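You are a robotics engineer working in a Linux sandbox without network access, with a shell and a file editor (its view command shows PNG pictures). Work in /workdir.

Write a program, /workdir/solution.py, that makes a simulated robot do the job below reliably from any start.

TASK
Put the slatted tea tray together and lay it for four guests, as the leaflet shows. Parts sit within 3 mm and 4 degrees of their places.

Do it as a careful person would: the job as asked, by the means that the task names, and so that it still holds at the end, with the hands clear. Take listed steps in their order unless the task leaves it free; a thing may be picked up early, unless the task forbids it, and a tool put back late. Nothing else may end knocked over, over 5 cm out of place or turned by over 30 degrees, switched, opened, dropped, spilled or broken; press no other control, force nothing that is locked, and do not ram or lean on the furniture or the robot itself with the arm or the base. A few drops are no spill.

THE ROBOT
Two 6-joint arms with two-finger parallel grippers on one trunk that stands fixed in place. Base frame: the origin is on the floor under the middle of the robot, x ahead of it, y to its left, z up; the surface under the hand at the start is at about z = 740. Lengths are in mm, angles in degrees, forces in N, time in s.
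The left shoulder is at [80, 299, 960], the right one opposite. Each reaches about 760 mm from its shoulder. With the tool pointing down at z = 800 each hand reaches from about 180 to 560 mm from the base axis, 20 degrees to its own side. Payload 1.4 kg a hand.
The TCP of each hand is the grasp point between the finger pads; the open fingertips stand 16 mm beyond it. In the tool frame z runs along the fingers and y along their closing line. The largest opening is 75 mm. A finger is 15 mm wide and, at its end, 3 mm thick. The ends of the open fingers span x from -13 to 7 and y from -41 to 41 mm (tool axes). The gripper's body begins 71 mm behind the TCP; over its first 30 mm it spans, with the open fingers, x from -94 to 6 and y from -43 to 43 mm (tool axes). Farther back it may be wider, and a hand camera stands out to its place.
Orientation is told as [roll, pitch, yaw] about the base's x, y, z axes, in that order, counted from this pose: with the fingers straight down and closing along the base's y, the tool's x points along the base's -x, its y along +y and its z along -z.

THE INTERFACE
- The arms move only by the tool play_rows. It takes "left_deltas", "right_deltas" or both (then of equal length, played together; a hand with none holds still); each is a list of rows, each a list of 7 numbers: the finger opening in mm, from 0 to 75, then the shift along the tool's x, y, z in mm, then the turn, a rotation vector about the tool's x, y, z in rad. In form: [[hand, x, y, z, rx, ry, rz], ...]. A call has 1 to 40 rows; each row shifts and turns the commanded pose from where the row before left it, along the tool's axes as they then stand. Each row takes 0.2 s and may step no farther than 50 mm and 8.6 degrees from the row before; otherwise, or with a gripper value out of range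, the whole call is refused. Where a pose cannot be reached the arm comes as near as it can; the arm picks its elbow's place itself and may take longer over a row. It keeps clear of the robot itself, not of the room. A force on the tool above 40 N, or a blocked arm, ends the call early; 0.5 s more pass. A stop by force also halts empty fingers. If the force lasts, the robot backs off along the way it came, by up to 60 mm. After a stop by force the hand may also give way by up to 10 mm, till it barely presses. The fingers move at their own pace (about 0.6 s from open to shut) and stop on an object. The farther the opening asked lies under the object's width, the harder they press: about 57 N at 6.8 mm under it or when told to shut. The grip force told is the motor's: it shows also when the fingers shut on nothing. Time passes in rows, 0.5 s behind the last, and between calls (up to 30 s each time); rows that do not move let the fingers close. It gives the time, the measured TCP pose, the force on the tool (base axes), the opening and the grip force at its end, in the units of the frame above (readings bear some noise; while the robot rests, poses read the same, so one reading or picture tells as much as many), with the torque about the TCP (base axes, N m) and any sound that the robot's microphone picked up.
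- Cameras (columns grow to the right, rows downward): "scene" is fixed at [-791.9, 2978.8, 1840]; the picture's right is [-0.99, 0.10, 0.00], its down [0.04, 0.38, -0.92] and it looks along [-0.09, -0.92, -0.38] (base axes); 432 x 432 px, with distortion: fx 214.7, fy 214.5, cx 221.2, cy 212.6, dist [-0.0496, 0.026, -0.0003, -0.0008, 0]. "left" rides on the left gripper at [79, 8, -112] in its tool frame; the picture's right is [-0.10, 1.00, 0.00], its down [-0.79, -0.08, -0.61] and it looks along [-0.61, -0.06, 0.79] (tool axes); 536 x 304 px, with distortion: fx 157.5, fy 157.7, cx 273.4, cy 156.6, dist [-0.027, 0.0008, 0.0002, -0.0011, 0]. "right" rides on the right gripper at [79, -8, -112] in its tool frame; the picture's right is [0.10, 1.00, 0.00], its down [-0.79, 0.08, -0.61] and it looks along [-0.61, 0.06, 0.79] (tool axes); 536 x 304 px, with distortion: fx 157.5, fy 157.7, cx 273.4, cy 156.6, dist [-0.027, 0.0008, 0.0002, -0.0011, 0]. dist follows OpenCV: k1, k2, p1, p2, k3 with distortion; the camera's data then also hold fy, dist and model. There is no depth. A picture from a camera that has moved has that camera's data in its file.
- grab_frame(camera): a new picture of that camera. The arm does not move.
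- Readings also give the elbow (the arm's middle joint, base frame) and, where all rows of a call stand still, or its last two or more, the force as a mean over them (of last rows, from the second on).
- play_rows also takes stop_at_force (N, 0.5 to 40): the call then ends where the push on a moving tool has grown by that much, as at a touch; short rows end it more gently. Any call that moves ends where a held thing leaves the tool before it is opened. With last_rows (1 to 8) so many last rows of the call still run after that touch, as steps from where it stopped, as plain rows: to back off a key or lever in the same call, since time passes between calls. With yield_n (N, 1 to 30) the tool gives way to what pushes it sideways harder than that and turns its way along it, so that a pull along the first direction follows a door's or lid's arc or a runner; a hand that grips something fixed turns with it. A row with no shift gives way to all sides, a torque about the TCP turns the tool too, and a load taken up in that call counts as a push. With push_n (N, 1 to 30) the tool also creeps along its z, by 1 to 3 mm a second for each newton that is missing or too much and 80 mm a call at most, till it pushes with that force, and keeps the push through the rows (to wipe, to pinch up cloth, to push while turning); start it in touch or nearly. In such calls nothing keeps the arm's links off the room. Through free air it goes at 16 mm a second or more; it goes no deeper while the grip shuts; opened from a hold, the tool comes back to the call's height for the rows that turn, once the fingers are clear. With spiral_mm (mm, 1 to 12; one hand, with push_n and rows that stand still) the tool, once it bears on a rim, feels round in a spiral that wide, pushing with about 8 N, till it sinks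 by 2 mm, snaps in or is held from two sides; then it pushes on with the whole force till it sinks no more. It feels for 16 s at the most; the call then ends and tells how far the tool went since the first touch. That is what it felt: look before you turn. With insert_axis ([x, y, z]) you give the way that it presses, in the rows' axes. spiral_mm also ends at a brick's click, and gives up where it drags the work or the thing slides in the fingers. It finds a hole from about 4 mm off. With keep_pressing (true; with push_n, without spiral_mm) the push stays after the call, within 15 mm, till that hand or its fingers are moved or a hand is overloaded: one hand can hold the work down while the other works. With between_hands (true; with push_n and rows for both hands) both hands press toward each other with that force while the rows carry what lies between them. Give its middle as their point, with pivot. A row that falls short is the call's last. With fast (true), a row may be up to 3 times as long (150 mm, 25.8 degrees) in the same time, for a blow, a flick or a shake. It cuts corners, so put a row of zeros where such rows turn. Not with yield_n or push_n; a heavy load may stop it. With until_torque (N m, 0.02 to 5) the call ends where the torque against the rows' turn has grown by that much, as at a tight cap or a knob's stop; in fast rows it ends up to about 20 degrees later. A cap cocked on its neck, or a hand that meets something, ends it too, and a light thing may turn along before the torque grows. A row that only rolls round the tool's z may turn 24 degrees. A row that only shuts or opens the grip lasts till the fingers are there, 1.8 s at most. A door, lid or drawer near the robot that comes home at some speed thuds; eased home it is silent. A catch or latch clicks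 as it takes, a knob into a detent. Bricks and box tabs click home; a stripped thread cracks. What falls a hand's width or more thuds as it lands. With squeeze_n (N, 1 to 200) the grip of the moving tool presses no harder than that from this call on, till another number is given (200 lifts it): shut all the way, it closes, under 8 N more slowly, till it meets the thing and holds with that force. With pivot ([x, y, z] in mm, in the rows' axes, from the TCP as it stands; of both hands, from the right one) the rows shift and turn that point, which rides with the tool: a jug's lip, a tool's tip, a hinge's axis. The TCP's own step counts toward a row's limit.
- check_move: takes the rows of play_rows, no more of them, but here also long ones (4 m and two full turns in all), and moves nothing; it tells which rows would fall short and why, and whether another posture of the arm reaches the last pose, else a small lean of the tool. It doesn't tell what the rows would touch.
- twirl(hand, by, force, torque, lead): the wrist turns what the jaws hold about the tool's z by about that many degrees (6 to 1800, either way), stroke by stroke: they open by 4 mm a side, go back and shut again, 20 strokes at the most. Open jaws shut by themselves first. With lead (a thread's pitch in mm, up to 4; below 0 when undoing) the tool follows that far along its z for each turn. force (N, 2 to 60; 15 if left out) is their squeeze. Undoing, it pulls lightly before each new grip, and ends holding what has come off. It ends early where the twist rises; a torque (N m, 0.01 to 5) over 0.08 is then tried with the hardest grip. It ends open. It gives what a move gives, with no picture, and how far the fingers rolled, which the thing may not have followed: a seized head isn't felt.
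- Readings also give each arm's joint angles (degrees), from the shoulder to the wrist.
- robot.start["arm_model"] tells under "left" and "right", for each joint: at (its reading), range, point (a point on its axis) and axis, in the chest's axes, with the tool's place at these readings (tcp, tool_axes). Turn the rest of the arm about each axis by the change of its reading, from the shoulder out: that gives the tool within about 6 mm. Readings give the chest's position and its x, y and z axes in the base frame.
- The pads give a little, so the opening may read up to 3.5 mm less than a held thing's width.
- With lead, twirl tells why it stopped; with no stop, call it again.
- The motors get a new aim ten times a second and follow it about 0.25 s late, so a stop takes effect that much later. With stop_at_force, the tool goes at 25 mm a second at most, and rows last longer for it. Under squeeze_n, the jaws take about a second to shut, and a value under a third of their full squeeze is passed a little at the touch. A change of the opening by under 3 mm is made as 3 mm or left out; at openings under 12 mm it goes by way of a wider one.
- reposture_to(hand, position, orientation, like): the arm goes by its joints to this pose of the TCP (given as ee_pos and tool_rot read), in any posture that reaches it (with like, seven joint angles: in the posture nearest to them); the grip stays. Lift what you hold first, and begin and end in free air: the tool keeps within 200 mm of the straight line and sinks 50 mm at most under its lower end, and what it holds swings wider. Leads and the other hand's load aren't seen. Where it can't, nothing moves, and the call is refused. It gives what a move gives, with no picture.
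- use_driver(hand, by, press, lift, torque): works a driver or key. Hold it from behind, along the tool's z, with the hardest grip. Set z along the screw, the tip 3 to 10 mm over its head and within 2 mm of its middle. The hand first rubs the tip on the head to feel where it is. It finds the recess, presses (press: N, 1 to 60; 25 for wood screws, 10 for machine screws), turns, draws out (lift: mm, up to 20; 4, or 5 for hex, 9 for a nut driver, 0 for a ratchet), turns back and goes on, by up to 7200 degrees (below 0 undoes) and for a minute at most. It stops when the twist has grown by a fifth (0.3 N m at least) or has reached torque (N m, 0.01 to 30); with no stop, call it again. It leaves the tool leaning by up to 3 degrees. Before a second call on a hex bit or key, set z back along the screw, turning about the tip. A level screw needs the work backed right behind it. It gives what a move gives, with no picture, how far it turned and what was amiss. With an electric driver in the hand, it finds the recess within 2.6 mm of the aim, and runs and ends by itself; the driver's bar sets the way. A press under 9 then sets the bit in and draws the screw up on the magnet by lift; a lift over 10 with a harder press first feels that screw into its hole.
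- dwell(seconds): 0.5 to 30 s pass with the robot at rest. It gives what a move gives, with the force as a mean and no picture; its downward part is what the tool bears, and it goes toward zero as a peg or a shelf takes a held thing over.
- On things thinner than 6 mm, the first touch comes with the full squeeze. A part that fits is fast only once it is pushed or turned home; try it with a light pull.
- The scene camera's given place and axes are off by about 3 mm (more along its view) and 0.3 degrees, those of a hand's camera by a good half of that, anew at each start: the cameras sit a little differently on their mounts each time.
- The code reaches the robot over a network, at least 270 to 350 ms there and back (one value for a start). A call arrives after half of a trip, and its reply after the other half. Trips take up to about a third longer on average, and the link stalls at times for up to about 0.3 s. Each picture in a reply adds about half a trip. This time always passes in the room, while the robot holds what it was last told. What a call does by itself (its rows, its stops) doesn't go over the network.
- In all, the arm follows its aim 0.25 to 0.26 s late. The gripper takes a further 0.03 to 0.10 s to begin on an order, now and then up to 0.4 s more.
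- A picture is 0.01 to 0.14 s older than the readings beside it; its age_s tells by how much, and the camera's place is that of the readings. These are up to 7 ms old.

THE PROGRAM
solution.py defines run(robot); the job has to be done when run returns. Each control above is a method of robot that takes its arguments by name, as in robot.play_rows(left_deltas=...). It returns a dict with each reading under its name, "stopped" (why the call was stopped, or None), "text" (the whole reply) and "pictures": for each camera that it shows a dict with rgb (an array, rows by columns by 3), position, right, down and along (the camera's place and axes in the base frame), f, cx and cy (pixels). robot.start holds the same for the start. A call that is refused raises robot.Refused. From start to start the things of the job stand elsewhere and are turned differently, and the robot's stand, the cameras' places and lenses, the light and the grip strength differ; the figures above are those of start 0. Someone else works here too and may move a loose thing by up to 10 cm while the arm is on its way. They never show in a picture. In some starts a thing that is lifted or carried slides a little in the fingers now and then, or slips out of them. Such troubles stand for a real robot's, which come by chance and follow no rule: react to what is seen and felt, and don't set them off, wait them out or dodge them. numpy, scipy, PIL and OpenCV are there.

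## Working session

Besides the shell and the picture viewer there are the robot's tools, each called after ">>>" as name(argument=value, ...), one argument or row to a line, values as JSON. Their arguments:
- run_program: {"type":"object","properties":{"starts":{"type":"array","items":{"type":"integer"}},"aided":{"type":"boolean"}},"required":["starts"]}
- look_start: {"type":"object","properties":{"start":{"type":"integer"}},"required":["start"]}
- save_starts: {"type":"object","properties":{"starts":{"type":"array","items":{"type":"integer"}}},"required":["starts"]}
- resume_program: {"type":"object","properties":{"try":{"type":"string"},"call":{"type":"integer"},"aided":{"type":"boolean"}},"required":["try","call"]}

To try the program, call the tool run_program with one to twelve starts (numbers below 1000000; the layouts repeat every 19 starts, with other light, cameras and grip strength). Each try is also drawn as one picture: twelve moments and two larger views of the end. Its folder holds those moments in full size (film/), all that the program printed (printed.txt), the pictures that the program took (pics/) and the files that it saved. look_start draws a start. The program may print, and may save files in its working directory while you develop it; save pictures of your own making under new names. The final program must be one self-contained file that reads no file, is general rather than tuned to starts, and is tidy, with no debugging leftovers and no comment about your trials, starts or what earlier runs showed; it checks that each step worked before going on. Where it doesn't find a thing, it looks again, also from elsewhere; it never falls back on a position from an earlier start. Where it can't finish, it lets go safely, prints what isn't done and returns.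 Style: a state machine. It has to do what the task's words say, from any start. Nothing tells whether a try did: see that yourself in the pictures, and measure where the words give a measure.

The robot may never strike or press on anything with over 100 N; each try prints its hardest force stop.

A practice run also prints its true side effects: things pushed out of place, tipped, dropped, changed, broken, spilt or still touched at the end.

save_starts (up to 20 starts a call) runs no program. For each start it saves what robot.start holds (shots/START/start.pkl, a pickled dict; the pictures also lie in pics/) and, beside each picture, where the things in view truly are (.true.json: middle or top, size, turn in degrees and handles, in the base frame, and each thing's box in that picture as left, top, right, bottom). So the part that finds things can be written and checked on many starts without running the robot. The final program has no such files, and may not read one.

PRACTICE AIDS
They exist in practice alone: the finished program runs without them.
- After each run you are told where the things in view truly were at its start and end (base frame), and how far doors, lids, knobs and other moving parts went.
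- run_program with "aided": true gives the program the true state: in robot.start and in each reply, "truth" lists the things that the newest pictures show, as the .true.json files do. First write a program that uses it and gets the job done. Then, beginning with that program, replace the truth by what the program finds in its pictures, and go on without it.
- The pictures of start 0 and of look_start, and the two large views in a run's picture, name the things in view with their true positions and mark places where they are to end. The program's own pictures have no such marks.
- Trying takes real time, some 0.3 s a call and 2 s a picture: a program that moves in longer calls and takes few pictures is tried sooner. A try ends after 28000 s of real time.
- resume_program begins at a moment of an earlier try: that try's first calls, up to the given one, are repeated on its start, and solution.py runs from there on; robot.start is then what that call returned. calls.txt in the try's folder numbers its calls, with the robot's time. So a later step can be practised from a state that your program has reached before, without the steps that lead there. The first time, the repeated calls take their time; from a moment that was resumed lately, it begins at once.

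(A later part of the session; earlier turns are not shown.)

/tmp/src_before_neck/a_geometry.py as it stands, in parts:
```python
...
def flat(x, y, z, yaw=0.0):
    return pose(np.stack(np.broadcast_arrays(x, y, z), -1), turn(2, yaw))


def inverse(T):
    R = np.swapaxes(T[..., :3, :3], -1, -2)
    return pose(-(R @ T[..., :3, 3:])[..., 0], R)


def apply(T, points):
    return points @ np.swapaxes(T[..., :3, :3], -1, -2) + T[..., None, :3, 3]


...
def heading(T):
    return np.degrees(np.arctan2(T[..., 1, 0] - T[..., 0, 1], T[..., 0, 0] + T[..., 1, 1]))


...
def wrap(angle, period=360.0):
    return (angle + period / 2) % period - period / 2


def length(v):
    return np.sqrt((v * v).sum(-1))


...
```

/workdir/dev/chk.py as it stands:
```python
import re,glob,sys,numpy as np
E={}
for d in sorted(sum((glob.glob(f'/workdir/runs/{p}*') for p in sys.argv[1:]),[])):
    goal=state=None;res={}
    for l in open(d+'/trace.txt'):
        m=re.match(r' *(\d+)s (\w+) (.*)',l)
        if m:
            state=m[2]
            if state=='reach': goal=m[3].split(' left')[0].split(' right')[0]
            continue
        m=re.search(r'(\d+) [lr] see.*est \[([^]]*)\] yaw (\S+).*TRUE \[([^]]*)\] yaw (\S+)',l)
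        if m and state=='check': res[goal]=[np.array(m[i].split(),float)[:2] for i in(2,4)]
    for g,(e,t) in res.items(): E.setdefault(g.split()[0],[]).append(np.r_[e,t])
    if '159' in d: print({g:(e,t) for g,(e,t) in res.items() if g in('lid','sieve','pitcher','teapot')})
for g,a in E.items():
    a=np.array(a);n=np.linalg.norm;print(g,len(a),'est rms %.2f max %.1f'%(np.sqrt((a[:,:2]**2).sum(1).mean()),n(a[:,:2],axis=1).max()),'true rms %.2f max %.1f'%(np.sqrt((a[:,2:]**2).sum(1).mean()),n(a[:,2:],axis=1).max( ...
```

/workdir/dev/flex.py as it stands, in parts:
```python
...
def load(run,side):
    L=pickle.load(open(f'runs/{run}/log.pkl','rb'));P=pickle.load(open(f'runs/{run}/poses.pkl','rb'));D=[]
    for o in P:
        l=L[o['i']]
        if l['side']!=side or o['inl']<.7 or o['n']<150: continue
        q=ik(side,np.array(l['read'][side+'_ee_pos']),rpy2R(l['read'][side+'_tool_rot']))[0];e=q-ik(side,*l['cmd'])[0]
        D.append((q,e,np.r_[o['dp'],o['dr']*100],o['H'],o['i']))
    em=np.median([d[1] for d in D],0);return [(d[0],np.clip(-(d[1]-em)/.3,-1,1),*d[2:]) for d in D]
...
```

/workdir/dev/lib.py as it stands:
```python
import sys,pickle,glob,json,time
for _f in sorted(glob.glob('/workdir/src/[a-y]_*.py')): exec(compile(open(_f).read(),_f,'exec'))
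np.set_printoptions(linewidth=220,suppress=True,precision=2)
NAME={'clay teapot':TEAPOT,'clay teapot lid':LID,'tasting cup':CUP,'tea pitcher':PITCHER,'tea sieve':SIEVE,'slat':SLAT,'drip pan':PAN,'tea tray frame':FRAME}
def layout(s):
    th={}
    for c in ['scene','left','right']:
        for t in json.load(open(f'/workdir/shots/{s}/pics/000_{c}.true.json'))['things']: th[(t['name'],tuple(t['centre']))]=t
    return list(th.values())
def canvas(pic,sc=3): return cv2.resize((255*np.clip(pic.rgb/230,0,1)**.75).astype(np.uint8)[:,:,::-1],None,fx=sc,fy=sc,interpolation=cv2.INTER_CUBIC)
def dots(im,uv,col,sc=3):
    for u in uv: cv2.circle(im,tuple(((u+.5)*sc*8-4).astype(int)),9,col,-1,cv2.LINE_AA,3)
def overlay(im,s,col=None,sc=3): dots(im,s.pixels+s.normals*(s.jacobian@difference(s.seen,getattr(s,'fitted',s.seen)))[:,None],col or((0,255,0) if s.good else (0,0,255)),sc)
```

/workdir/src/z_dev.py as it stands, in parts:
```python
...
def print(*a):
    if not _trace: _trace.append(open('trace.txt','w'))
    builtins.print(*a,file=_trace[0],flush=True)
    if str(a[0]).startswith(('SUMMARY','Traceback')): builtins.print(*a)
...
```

```bash
cd /workdir && python3 dev/chk.py 032 033 038 041; cd dev; cat > dist.py <<'E'
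# signed true errors in the frame's axes, averaged over all looks after the part was done
import sys,os
from runlib import *
G={PAN:[(0,0,760)],SLAT:[(x,0,782) for x in range(-100,101,40)],TEAPOT:[(-59,35,816)],PITCHER:[(60,35,821)],LID:[(-60,35,851)],SIEVE:[(60,35,853)],CUP:[(x,-47,804) for x in (-93,-31,31,93)]}
E={}
for name in sorted(os.listdir('/workdir/runs')):
    if not name.startswith(tuple(sys.argv[1:])) or not os.path.exists(f'/workdir/runs/{name}/log.pkl'): continue
    L=pickle.load(open(f'/workdir/runs/{name}/log.pkl','rb'));ls=[l for l in L['looks'] if l['state']=='inspect' and l['truth']][-2:]
    if not ls: continue
    T={(t['name'],*np.round(np.array(t['centre'][:2])/15)):t for l in ls for t in l['truth'] if t['name'] in NAME};F=[t for t in T.values() if t['name']=='tea tray frame'][0]
    if abs(F['yaw']+90)>5: continue
    B=inverse(flat(*F['centre'][:2],0,F['yaw']));P=ls[-1]['parts'];Fe=P[0][1]
    for t in T.values():
        sh=NAME[t['name']]
        if sh is FRAME: continue
        p=apply(B,np.array([t['centre']]))[0];g=min(G[sh],key=lambda g:length(p-g))
        e=min([(inverse(Fe)@U)[:2,3]+((1,0) if sh is TEAPOT else 0) for n,U,_,_ in P if n==sh.name],key=lambda e:length(e-g[:2]))
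        E.setdefault(sh.name+(str(g[0]) if sh is CUP else ''),[]).append(np.r_[(p-g)[:2],e-g[:2]])
np.set_printoptions(precision=2,suppress=True)
for k,a in sorted(E.items()):
    a=np.array(a);d=a[:,:2]-a[:,2:];print(f'{k:9s}',len(a),'true mean',a[:,:2].mean(0),'sd',a[:,:2].std(0),'| est mean',a[:,2:].mean(0),'sd',a[:,2:].std(0),'| diff mean',d.mean(0),'sd',d.std(0),'max',length(a[:,:2]).max().round(1))
E
python3 dist.py 031 032 033 038 041
```

```text
{'pitcher': (array([-0.1,  0.3]), array([-1.,  0.])), 'teapot': (array([ 1.4, -0.3]), array([3., 0.])), 'sieve': (array([-0.9,  0.5]), array([-1., -0.])), 'lid': (array([-0.8, -0.2]), array([-1.,  0.]))}
drip 31 est rms 1.11 max 1.8 true rms 1.16 max 2.2 err mean [ 0.46 -0.29] sd [0.41 0.37]
slat 182 est rms 0.70 max 1.3 true rms 1.00 max 1.7 err mean [-0.02 -0.07] sd [0.55 0.45]
pitcher 31 est rms 0.90 max 1.4 true rms 1.03 max 1.4 err mean [-0.23 -0.3 ] sd [0.43 0.36]
teapot 28 est rms 0.93 max 1.5 true rms 1.44 max 3.0 err mean [1.06 0.31] sd [0.61 0.44]
sieve 30 est rms 0.91 max 1.6 true rms 1.05 max 1.4 err mean [-0.3  -0.21] sd [0.53 0.58]
lid 28 est rms 1.15 max 1.8 true rms 1.53 max 3.0 err mean [-1.23  0.52] sd [0.59 0.66]
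cup 118 est rms 0.98 max 1.6 true rms 1.22 max 2.8 err mean [-0.08 -0.02] sd [0.58 0.43]
cup-31    38 true mean [ 0.   -0.29] sd [0.86 0.65] | est mean [ 0.24 -0.3 ] sd [0.57 0.59] | diff mean [-0.24  0.01] sd [0.54 0.41] max 2.2
cup-93    38 true mean [ 0.08 -0.58] sd [0.7  0.71] | est mean [ 0.12 -0.58] sd [0.7  0.68] | diff mean [-0.04 -0.  ] sd [0.56 0.45] max 2.0
cup31     38 true mean [-0.24 -0.18] sd [0.78 0.68] | est mean [-0.24 -0.3 ] sd [0.67 0.59] | diff mean [0.   0.12] sd [0.51 0.39] max 2.0
cup93     38 true mean [0.   0.24] sd [1.03 0.9 ] | est mean [-0.31  0.13] sd [0.75 0.65] | diff mean [0.31 0.11] sd [0.54 0.42] max 2.8
drip pan  38 true mean [-0.08 -0.37] sd [0.84 0.84] | est mean [-0.24 -0.13] sd [0.68 0.77] | diff mean [ 0.16 -0.24] sd [0.51 0.32] max 2.2
lid       38 true mean [-0.29 -0.47] sd [0.79 0.97] | est mean [-0.02 -0.67] sd [0.87 0.95] | diff mean [-0.27  0.19] sd [0.46 0.41] max 3.2
pitcher   38 true mean [0.21 0.16] sd [0.73 0.67] | est mean [0.2  0.23] sd [0.72 0.65] | diff mean [ 0.01 -0.07] sd [0.48 0.36] max 2.0
sieve     38 true mean [0.5  0.26] sd [0.91 0.85] | est mean [0.5  0.36] sd [0.81 0.87] | diff mean [ 0.  -0.1] sd [0.53 0.39] max 2.2
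slat      228 true mean [-0.29  0.12] sd [0.57 0.73] | est mean [0.03 0.19] sd [2.67 0.6 ] | diff mean [-0.32 -0.06] sd [2.73 0.41] max 1.4
teapot    38 true mean [-0.24 -0.26] sd [0.74 0.85] | est mean [-0.05 -0.26] sd [0.7  0.81] | diff mean [-0.19 -0.  ] sd [0.46 0.37] max 2.2
```

```bash
cd /workdir/dev && cat > yaws.py <<'E'
import sys,os
from runlib import *
for sh,nm,g in((PITCHER,'tea pitcher',180),(TEAPOT,'clay teapot',0)):
  out=[]
  for name in sorted(os.listdir('/workdir/runs')):
    if not name.startswith(tuple(sys.argv[1:])) or not os.path.exists(f'/workdir/runs/{name}/log.pkl'): continue
    L=pickle.load(open(f'/workdir/runs/{name}/log.pkl','rb'));ls=[l for l in L['looks'] if l['state']=='inspect' and l['truth']][-2:]
    T={t['name']:t for l in ls for t in l['truth']}
    if nm not in T or 'tea tray frame' not in T: continue
    P=ls[-1]['parts'];U=[U for n,U,_,_ in P if n==sh.name][0]
    out.append((wrap(T[nm]['yaw']-T['tea tray frame']['yaw']-g),wrap(heading(inverse(P[0][1])@U)-g)))
  a=np.array(out);print(nm,len(a),'true',dict(zip(*[x.tolist() for x in np.unique(a[:,0],return_counts=True)])),'est sd',a[:,1].std().round(2),'diff',(a[:,0]-a[:,1]).mean().round(2),(a[:,0]-a[:,1]).std().round(2))
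E
python3 yaws.py 029 030 031 032 033 038 041; awk '{print $3}' ../runs/042_start307/calls.txt | sort | uniq -c
```

```text
tea pitcher 63 true {-26.0: 1, -3.0: 1, -2.0: 2, -1.0: 15, 0.0: 23, 1.0: 16, 2.0: 5} est sd 1.1 diff -0.27 3.03
clay teapot 63 true {-2.0: 1, -1.0: 3, 0.0: 50, 1.0: 4, 2.0: 5} est sd 0.66 diff 0.09 0.45
   1382 s
```

```bash
cd /workdir/dev && python3 fin.py 029 030 031 032 033 | grep '!!'; for r in 029 030 031 032 033; do f=$(ls -d ../runs/${r}_* | head -1); echo $r $(grep -c "check_heading" $f/solution.py); done
```

```text
029_start116 rip pan 1.4 slat 1.0 teapot 1.4 lid 2.0 pitcher 1.0/26!! sieve 1.0 cup 2.2
030_start159 rip pan 1.0 slat 1.4/1 teapot 1.0/2 lid 3.0!! pitcher 2.0/2 sieve 3.0!! cup 1.4
031_start174 rip pan 3.0!! slat 1.7 teapot 0.5/1 lid 1.1 pitcher 2.5/1 sieve 3.0!! cup 2.1
031_start189 rip pan 2.0 slat 1.0 teapot 2.2 lid 3.2!! pitcher 0.0 sieve 0.0 cup 1.4
032_start194 rip pan 2.0 slat 1.0 teapot 1.4 lid 0.0 pitcher 1.0 sieve 1.4 cup 2.8!!
029 3
030 3
031 3
032 3
033 3
```

```bash
cd /workdir; ls; ls src dev; wc -l solution.py src/*; ls runs | tail -30
```

```text
build.py
dev
list_truth.py
mont.py
pics
runs
shots
show.py
showlog.py
solution.py
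src
start0
v
dev:
ba.py
base.py
chk.py
col.py
crop.py
crops.py
cut.py
dist.py
errs.py
ex1.py
ex2.py
ex3.py
ex4.py
exlib.py
fall.py
fall2.py
feas.py
fin.py
flex.py
fr.py
gfit.py
held.py
inh.py
kfit.py
kin.py
lag.py
leaf.py
leaf2.py
lib.py
lock.py
mapv.py
mount.py
moved.py
moves.py
off.py
old_solution.py
ortho.py
pin.py
pinch.py
pinch2.py
plan.py
poses.py
ray.py
replay.py
res.py
runlib.py
selfv.py
sh.py
slaterr.py
slips.py
st.py
stack.py
sub.py
sync.py
t1.py
t2.py
t3.py
t4.py
t5.py
t6.py
t7.py
t8.py
t9.py
tomo.py
top.py
tr.sh
vis0.py
yawerr.py
yaws.py

src:
a_geometry.py
b_shapes.py
c_vision.py
d_arm.py
e_world.py
f_planner.py
g_job.py
z_dev.py
zz_drop.txt
zz_from.txt
zz_top.txt
  2254 solution.py
   100 src/a_geometry.py
   339 src/b_shapes.py
   242 src/c_vision.py
   236 src/d_arm.py
   545 src/e_world.py
   355 src/f_planner.py
   435 src/g_job.py
    71 src/z_dev.py
    16 src/zz_drop.txt
     2 src/zz_from.txt
    31 src/zz_top.txt
  4626 total
035_start221
035_start222
035_start223
035_start224
035_start225
035_start226
035_start227
036_start224
037_start204
038_start224
039_start204
040_start204
041_start204
041_start228
041_start229
041_start230
041_start231
041_start232
042_start304
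042_start305
042_start306
042_start307
042_start308
042_start309
042_start310
042_start311
042_start312
042_start313
042_start314
042_start315
```

```bash
cd /workdir; cat src/g_job.py
```

```text
# --------------------------------------------------------------------------------------------------------------- job

PATIENCE = 450


class Goal:
    """A place that the leaflet gives for a part, in the axes of what it sits on. From `entry` above it the way down is
    narrow, and `play` is how closely the part has to be lined up there. Once let go it may be `within` of the place.
    A part that sits on a vessel makes up for half of what the vessel misses its own goal by."""

    def __init__(self, name, shape, base, place, entry, play, within=2.3, under=None):
        self.name, self.shape, self.base, self.place, self.under = name, shape, base, place, under
        self.entry, self.play, self.within = entry, play, within
        self.gap = 2.5 if shape is SLAT and base else 4.5
        self.part, self.tries, self.done = None, 0, False

    @property
    def pose(self):
        if self.base is None:
            return self.place
        amends = np.clip((self.under.pose - self.base.pose)[:2, 3] / 2, -0.7, 0.7) if self.under else (0, 0)
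        return flat(*amends, 0) @ self.base.pose @ self.place

    def misses(self, part):
        """How far a part is off sideways, in height, in turn and in lean."""
        off = inverse(self.pose) @ part.pose
        return length(off[:2, 3]), off[2, 3], abs(wrap(heading(off), self.shape.period)) if self.shape.period else 0.0, lean(off)

    def is_met_by(self, part, allowance=0.0):
        if part.lost:
            return False
        aside, above, turned, leaning = self.misses(part)
        within = min(2.7, self.within + 0.3 * self.tries + allowance)
        return aside < within and turned < within + 0.7 and abs(above) < 3 and leaning < 4


def on_table(shape, spot):
    return Goal("table", shape, None, spot, 8, 3.0)


def leaflet_steps(world):
    frame, top = world.frame, FRAME.height
    (teapot,), (pitcher,) = world.of(TEAPOT), world.of(PITCHER)
    vessels = [Goal("pitcher", PITCHER, frame, flat(60, 35, top, 180), 7, 0.8, 1.15),
               Goal("teapot", TEAPOT, frame, flat(-60, 35, top), 7, 0.8, 1.15)]
    return [Goal("drip pan", PAN, frame, flat(0, 0, FRAME.floor), 19, 1.2, 1.6),
            *[Goal(f"slat {i + 1}", SLAT, frame, flat(40 * i - 100, 0, FRAME.ledge_top), 16, 0.7) for i in range(6)],
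            *vessels,
            Goal("sieve", SIEVE, pitcher, flat(0, 0, PITCHER.height - SIEVE.plug), 18, 0.9, 1.5, vessels[0]),
            Goal("lid", LID, teapot, flat(0, 0, TEAPOT.height - LID.plug), 13, 0.8, 1.5, vessels[1]),
            *[Goal(f"cup {i + 1}", CUP, frame, flat(62 * i - 93, -47, top), 7, 1.0, 1.3) for i in range(4)]]


class Job:
    """The state machine: each state is a method that returns the next one."""

    def __init__(self, robot):
        self.robot, self.hands = robot, [Hand(robot, "left"), Hand(robot, "right")]
        self.world = World(self.hands)
        self.goals = leaflet_steps(self.world)
        self.hand, self.parked = self.hands[0], set()
        self.goal = self.stop = self.part = self.grips = self.grip = self.turn = None
        self.banned, self.searches = [], 0

    def run(self):
        state, patience = self.survey, PATIENCE
        while state and patience > -10:
            patience -= 1
            try:
                state = state() if patience else self.give_up
            except Trouble as trouble:
                print(f"{state.__name__}: {trouble}")
                state = self.recover if patience > 0 and state not in (self.give_up, self.finish) else self.give_up
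                patience = patience if state == self.recover else min(patience, 0)
        undone = [goal.name for goal in self.goals if not goal.done]
        print("Not done: " + ", ".join(undone) if undone else "The tray is laid.")

    # ---- states

    def survey(self):
        for hand in self.hands:
            hand.anchor(hand.q)
            self.world.look(hand, self.robot.start["pictures"][hand.side])
        for hand in self.hands:
            self.sweep(hand, 480, (-40, -5, 30, 65))
        for spin in (-70, 70) if not self.world.frame.lost else ():
            self.view(self.world.frame.pose[:3, 3], 270, spin)
        return self.choose

    def choose(self):
        """Take the first step that is not done, or no longer, and the part for it that is easiest to get."""
        for goal in self.goals:
            if goal.done and goal.shape not in (PAN, SLAT) and goal.part.in_view:
                goal.done = goal.is_met_by(goal.part, 1.0)
        goal = next((goal for goal in self.goals if not goal.done), None)
        if goal is None:
            return self.inspect
        if goal is not self.goal:
            self.goal, self.banned, self.searches = goal, [], 0
        taken = [other.part for other in self.goals if other.done]
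        parts = [part for part in self.world.of(goal.shape) if part not in taken and not part.lost]
        if goal.base.lost or not parts:
            return self.search
        for other, part in product(self.goals, parts):
            if other.shape is goal.shape and not other.done and other.is_met_by(part):
                self.settle(other, part)
                return self.choose
        if goal.tries > 7:
            return self.give_up
        target = goal.pose
        plans = {part: Planner(self.world, part).plan(target, self.banned) for part in parts}
        self.part = min(plans, key=lambda part: plans[part].cost - 1000 * part.astray - 40 * (part is self.part))
        plan, load = plans[self.part], self.world.load_on(self.part)
        if load:
            self.part, plan = load, Planner(self.world, load).plan(load.pose, self.banned, direct=False)
        if plan.cost == np.inf:
            print(f"no way to take the {self.part.shape.name} to its place")
            self.part.misses, self.part.cramped = 1, True
            return self.search
        if self.part.hits < 2:
            return self.confirm
        _, hand, self.grips, self.grip, spot = plan
        self.stop = None if spot is None else goal if spot is target else on_table(self.part.shape, spot)
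        self.use(hand)
        return self.reach

    def confirm(self):
        """Look from a safe height at a part that has been seen only once, before the hand comes down near it."""
        self.part.hits += 1
        self.view(self.part.middle, 250)
        return self.choose

    def search(self):
        """Look for what is missing: from all sides where it was last, as it may have fallen over, then all over the table."""
        self.searches += 1
        if self.searches > 8:
            return self.give_up
        wanted = [part.shape for part in (self.goal, self.goal.base, self.part) if part]
        lost = [part for part in self.world.parts if part.lost and part.shape in wanted]
        for part, attempt in product(lost, range(2)):
            if part.lost and part.local is not None:
                pictures = self.circle(part, 36 * attempt + 13 * self.searches)
                self.world.locate(part, self.hand, pictures)
        for hand in self.hands:
            if not lost or any(part.lost for part in lost):
                pictures = self.sweep(hand, (620, 260, 430)[self.searches % 3], np.arange(-70, 95, 32) + 5 * self.searches)
                for part in lost:
                    self.world.locate(part, hand, pictures)
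        return self.choose

    def reach(self):
        """Bring the open hand over the part and make sure that the part is still there."""
        hand, part, grips = self.hand, self.part, self.grips
        planner, planned = Planner(self.world, part), part.pose
        hand.opening = planner.pick_opening(grips)
        expected = planner.pick_costs(hand, grips, part.resting, hand.opening)[self.grip]
        self.banned.append((hand, grips, self.grip))
        hand.follow(Planner(self.world).route(hand, raised(self.start_pose(), 40)))
        for _ in range(2):
            self.world.check_heading(hand, self.world.look(hand), part)
            if part.in_view or part.lost or part.fallen:
                break
            hand.rise(25)
        else:
            part.misses += 1
        if part.lost or differ(part.shape, planned, part.pose, 15, 12):
            self.banned.pop()
            return self.choose
        costs = Planner(self.world, part).pick_costs(hand, grips, part.resting, hand.opening)
        if costs[self.grip] == np.inf or costs[self.grip] > expected + 30 and len(self.banned) < 3:
            return self.choose
        return self.grasp

    def grasp(self):
        hand, part, grips, world = self.hand, self.part, self.grips, self.world
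        if not self.line_up(self.start_pose, 2.0, 4):
            raise Trouble(f"the {part.shape.name} is not where it was")
        self.line_up(self.grasp_pose, 1.5, 4)
        hand.fingers(0, squeeze_n=grips.squeeze)
        if not self.holds():
            raise Trouble(f"the fingers closed to {hand.width} mm on the {part.shape.name}")
        self.banned.pop()
        for goal in self.goals:
            goal.done &= goal.part is not part
        world.attach(part, hand)
        part.misses, part.cramped = 0, False
        world.blur(part, (1, 1.5, 0.7, 1, 1, 1.5))
        give = difference(grips.approach[self.grip], grips.held[self.grip])
        options = [inverse(nudge(give * share)) @ part.local for share in (1, 0.66, 0.33, 0)]
        hand.rise(max(35, self.goal.entry + 15), 40)
        if length(give) > 1:
            part.local = options[0]
            world.find_in_hand(hand, hand.picture(), part, options)
            world.blur(part, LOOSE / 2)
        return self.carry

    def carry(self):
        """Bring the part over its next stop, unless it has come to sit so in the fingers that it cannot go there."""
        hand, part, stop = self.hand, self.part, self.stop
        self.world.look(hand)
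        self.check_hold()
        if stop is None or stop.base and (stop.base.lost or lean(part.local @ self.grips.held[self.grip]) > 15):
            return self.put_aside
        planner, held = Planner(self.world, part), part.local
        self.turn = planner.turn_for(hand, stop.pose, self.grips.release)
        if self.turn is None:
            return self.put_aside
        hand.follow(planner.route(hand, raised(self.place_pose(), stop.entry + (32 if part.shape is PAN else 18))), 110)
        self.world.blur(part, (1, 0.2, 1, 0.3, 1.5, 0.3))
        self.world.look(hand)
        self.check_hold()
        if stop.base and stop.base.lost or differ(part.shape, held, part.local, 12, 10):
            return self.carry
        return self.set_down if stop.base else self.set_aside

    def put_aside(self):
        """Find a spot on the table for a held part that cannot go to its place as it is held."""
        spot = Planner(self.world, self.part).spot_for(self.hand, self.grips.release)
        if spot is None:
            self.lay_down()
            return self.search
        self.stop = on_table(self.part.shape, spot)
        return self.carry

    def set_aside(self):
        """Lower the part onto the table; one that has to be let go leaning tips upright by itself."""
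        hand = self.hand
        self.line_up(lambda: raised(self.place_pose(), self.stop.entry), self.stop.play, 3)
        self.check_hold()
        if not hand.held_up:
            hand.shift(raised(self.place_pose(), -3.5), 14, learn=False)
            self.world.look(hand)
        if lean(self.stop.pose) < 3:
            return self.let_go
        self.world.drop(self.part)
        hand.fingers(self.grips.release)
        hand.shift(raised(hand.pose @ flat(0, 0, -25), 5), 20, learn=False)
        hand.rise(50)
        return self.search

    def set_down(self):
        """Line the part up just over its place and lower it, until it is seen to sit there."""
        hand, part, stop = self.hand, self.part, self.stop
        stop.tries += 1
        if part.shape is PAN:
            self.line_up(lambda: raised(self.place_pose(), FRAME.height - FRAME.floor + 3), 3.0, 3)
        for attempt in range(5):
            steady = self.line_up(lambda: raised(self.place_pose(), stop.entry), stop.play, 6)
            self.check_hold()
            if hand.held_up:
                hand.rise(30, 30)
                break
            if not steady:
                raise Trouble(f"the {part.shape.name} or its place has shifted")
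            hand.shift(raised(self.place_pose(), -3.5), 14, learn=False)
            self.world.look(hand)
            if stop.entry > 10 and stop.misses(part)[1] > stop.gap:
                self.feel_in()
            aside, above, turned, _ = stop.misses(part)
            if above < stop.gap and aside < stop.within + 0.15 * attempt and turned < 1.5 + stop.play:
                return self.let_go
            if attempt == 4 and aside < 4 and above < 12:
                return self.let_go
            hand.rise(stop.entry + 6, 30)
            self.world.look(hand)
        self.banned.append((hand, self.grips, self.grip))
        return self.put_aside

    def let_go(self):
        hand, part, stop = self.hand, self.part, self.stop
        sits = stop.misses(part)[1] < stop.gap and not hand.held_up
        self.world.attach(part, stop.base)
        self.world.blur(part, (0.8, 0.8, 1.5, 1.5, 1.5, 1) if sits else LOOSE)
        if stop.entry < 10 or sits and part.shape is not SLAT:
            self.world.seat(part, stop.place[2, 3] if stop.base else TABLE)
        hand.fingers(self.grips.release)
        hand.rise(self.grips.entry + 8, 30)
        return self.check

    def check(self):
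        """Look at the part that was let go from two heights and, if that leaves a doubt, from the sides. That a slat has
        an end up on the rim shows only from the side."""
        hand, part, stop = self.hand, self.part, self.stop
        hand.opening = WIDE_OPEN
        for height in (10, 35):
            hand.rise(height)
            self.world.check_heading(hand, self.world.look(hand), part)
        if part.shape is SLAT and stop.base:
            self.world.blur(part, (0, 0, 3, 2.5, 0, 0))
            self.view((stop.pose @ flat(-75 * np.sign(stop.place[0, 3]), -40, 0))[:3, 3], 180, hands=[hand])
        for spin in (40, -40):
            if not part.in_view or stop.base and not stop.is_met_by(part):
                self.view(stop.pose[:3, 3], 190, spin)
        return self.choose

    def inspect(self):
        """Look the finished tray over, and go back to whatever has shifted."""
        for x in (-50, 50):
            self.view(apply(self.world.frame.pose, np.array([[x, 0, FRAME.height]]))[0], 220)
        for goal in self.goals:
            goal.done = goal.shape in (PAN, SLAT) or goal.is_met_by(goal.part, 1.0)
        return self.finish if all(goal.done for goal in self.goals) else self.choose

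    def finish(self):
        for hand in self.hands:
            self.park(hand)

    def recover(self):
        """After trouble: carry on with a part that is still held, or else open the hand, back off and look again."""
        hand, part = self.hand, self.part
        carried = part and part.parent is hand
        if carried and self.holds():
            self.world.blur(part, LOOSE / 2)
            hand.back_off(20)
            return self.carry
        if carried:
            self.world.drop(part)
            self.searches = 0
        if hand.opening < WIDE_OPEN:
            hand.fingers(hand.opening or self.grips.opening)
        hand.back_off(np.clip(TABLE + 200 - hand.pose[2, 3], 0, 70))
        hand.opening = WIDE_OPEN
        if carried:
            return self.search
        self.world.look(hand)
        if part and part.local is not None and part.astray and not part.in_view:
            part.misses += 1
        return self.choose

    def give_up(self):
        """Set down what is held, open the hand and move clear."""
        if self.part and self.part.parent is self.hand:
            self.lay_down()
        return self.finish

    # ---- what the states are made of

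    def grasp_pose(self):
        return self.part.resting @ self.grips.approach[self.grip]

    def start_pose(self):
        return self.grips.start(self.grasp_pose(), lean(self.part.pose))

    def place_pose(self):
        return self.stop.pose @ self.turn @ inverse(self.part.local)

    def holds(self):
        return -6 < self.hand.width - self.grips.width < (12 if self.grips.least_cost else 3.5) and self.hand.width > 2

    def check_hold(self):
        if not self.holds():
            raise Trouble(f"the {self.part.shape.name} has left the fingers")

    def settle(self, goal, part):
        goal.part, goal.done, part.covered = part, True, part.shape is PAN
        self.world.attach(part, goal.base)
        self.world.seat(part, goal.place[2, 3])

    def line_up(self, target, play, tries):
        """Move to a pose that the pictures keep correcting; each correction is made on a short way down from above,
        since the joints stick in very small steps. Returns whether the part stayed in its place."""
        hand, first, held_up = self.hand, target(), 0
        for attempt in range(tries):
            if attempt:
                hand.shift(raised(target(), 8), 40, learn=False)
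            hand.shift(target(), 25 if attempt else 40)
            self.world.look(hand)
            held_up += hand.held_up
            if held_up > 1 or self.part.lost or length(target()[:3, 3] - first[:3, 3]) > 12:
                return False
            off = target() @ inverse(hand.pose)
            ends = apply(hand.pose, np.zeros((1, 3))) if self.part.parent is not hand else apply(self.part.pose, sole(self.part.shape))
            if length((apply(off, ends) - ends)[:, :2]).max() < play and abs((apply(off, ends) - ends)[:, 2].mean()) < 2:
                break
        return True

    def feel_in(self):
        """Slide a part that has caught on an edge round its place, bearing lightly on it, so that it drops in."""
        hand, angle = self.hand, np.radians(np.arange(0, 720, 45))
        radius = 3.5 * np.sin(angle / 4) ** 0.5
        way = [flat(r * np.cos(a), r * np.sin(a), -5) @ self.place_pose() for r, a in zip(radius, angle)]
        hand.follow(hand.joints_near(np.array(way + [raised(self.place_pose(), -3)])), 10, learn=False)
        self.world.blur(self.part, (0.7, 0.3, 0.7, 0.5, 2, 0.5))
        self.world.blur(self.stop.base, (1, 1, 0, 0, 0, 0.5))
        self.world.look(hand)

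    def lay_down(self):
        """Lower the held part, as it is, onto whatever is under it, and let it go."""
        hand, part = self.hand, self.part
        gap = -Planner(self.world, part).depths(apply(part.pose, part.shape.surface), 0)[0]
        hand.shift(raised(hand.pose, -gap - 1), 25, learn=False)
        self.world.drop(part)
        hand.fingers(self.grips.release)
        hand.rise(self.grips.entry + 20, 30)

    def use(self, hand):
        """Make room for one arm by parking the other."""
        for other in self.hands:
            if other is not hand:
                self.park(other)
        self.hand = hand
        self.parked.discard(hand)

    def park(self, hand):
        if hand not in self.parked:
            self.hand, hand.opening = hand, WIDE_OPEN
            hand.follow(Planner(self.world).route(hand, flat(205, 510 * hand.sign, 1000, 55 * hand.sign) @ pose(R=DOWN)), 200)
            self.parked.add(hand)

    def view(self, point, height, spin=0.0, hands=None, fallen=None):
        """Look at a point with the nearest hand that can."""
        planner = Planner(self.world)
        for hand in hands or sorted(self.hands, key=lambda hand: length(point - hand.shoulder)):
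            tool = planner.viewpoint(hand, point, height, spin)
            if tool is not None:
                self.use(hand)
                hand.opening = WIDE_OPEN
                hand.follow(planner.route(hand, tool), 200)
                return self.world.look(hand, fallen=fallen)

    def circle(self, part, start):
        """Pictures from all round the place where a lost part is thought to be."""
        middle, fallen = part.middle, None if part is self.world.frame else part.shape
        views = [self.view(middle + turn(2, start + 72 * i) @ (75, 0, 0), 230, 20 * i - 40, fallen=fallen) for i in range(5)]
        return list(filter(None, views))

    def sweep(self, hand, radius, bearings):
        """Pictures along an arc round a shoulder."""
        points = turn(2, hand.sign * np.array(bearings)) @ (radius, 0, TABLE - hand.shoulder[2]) + hand.shoulder
        return list(filter(None, [self.view(point, 330, hands=[hand]) for point in points if self.world.among_kit(point)]))


def run(robot):
    Job(robot).run()
```

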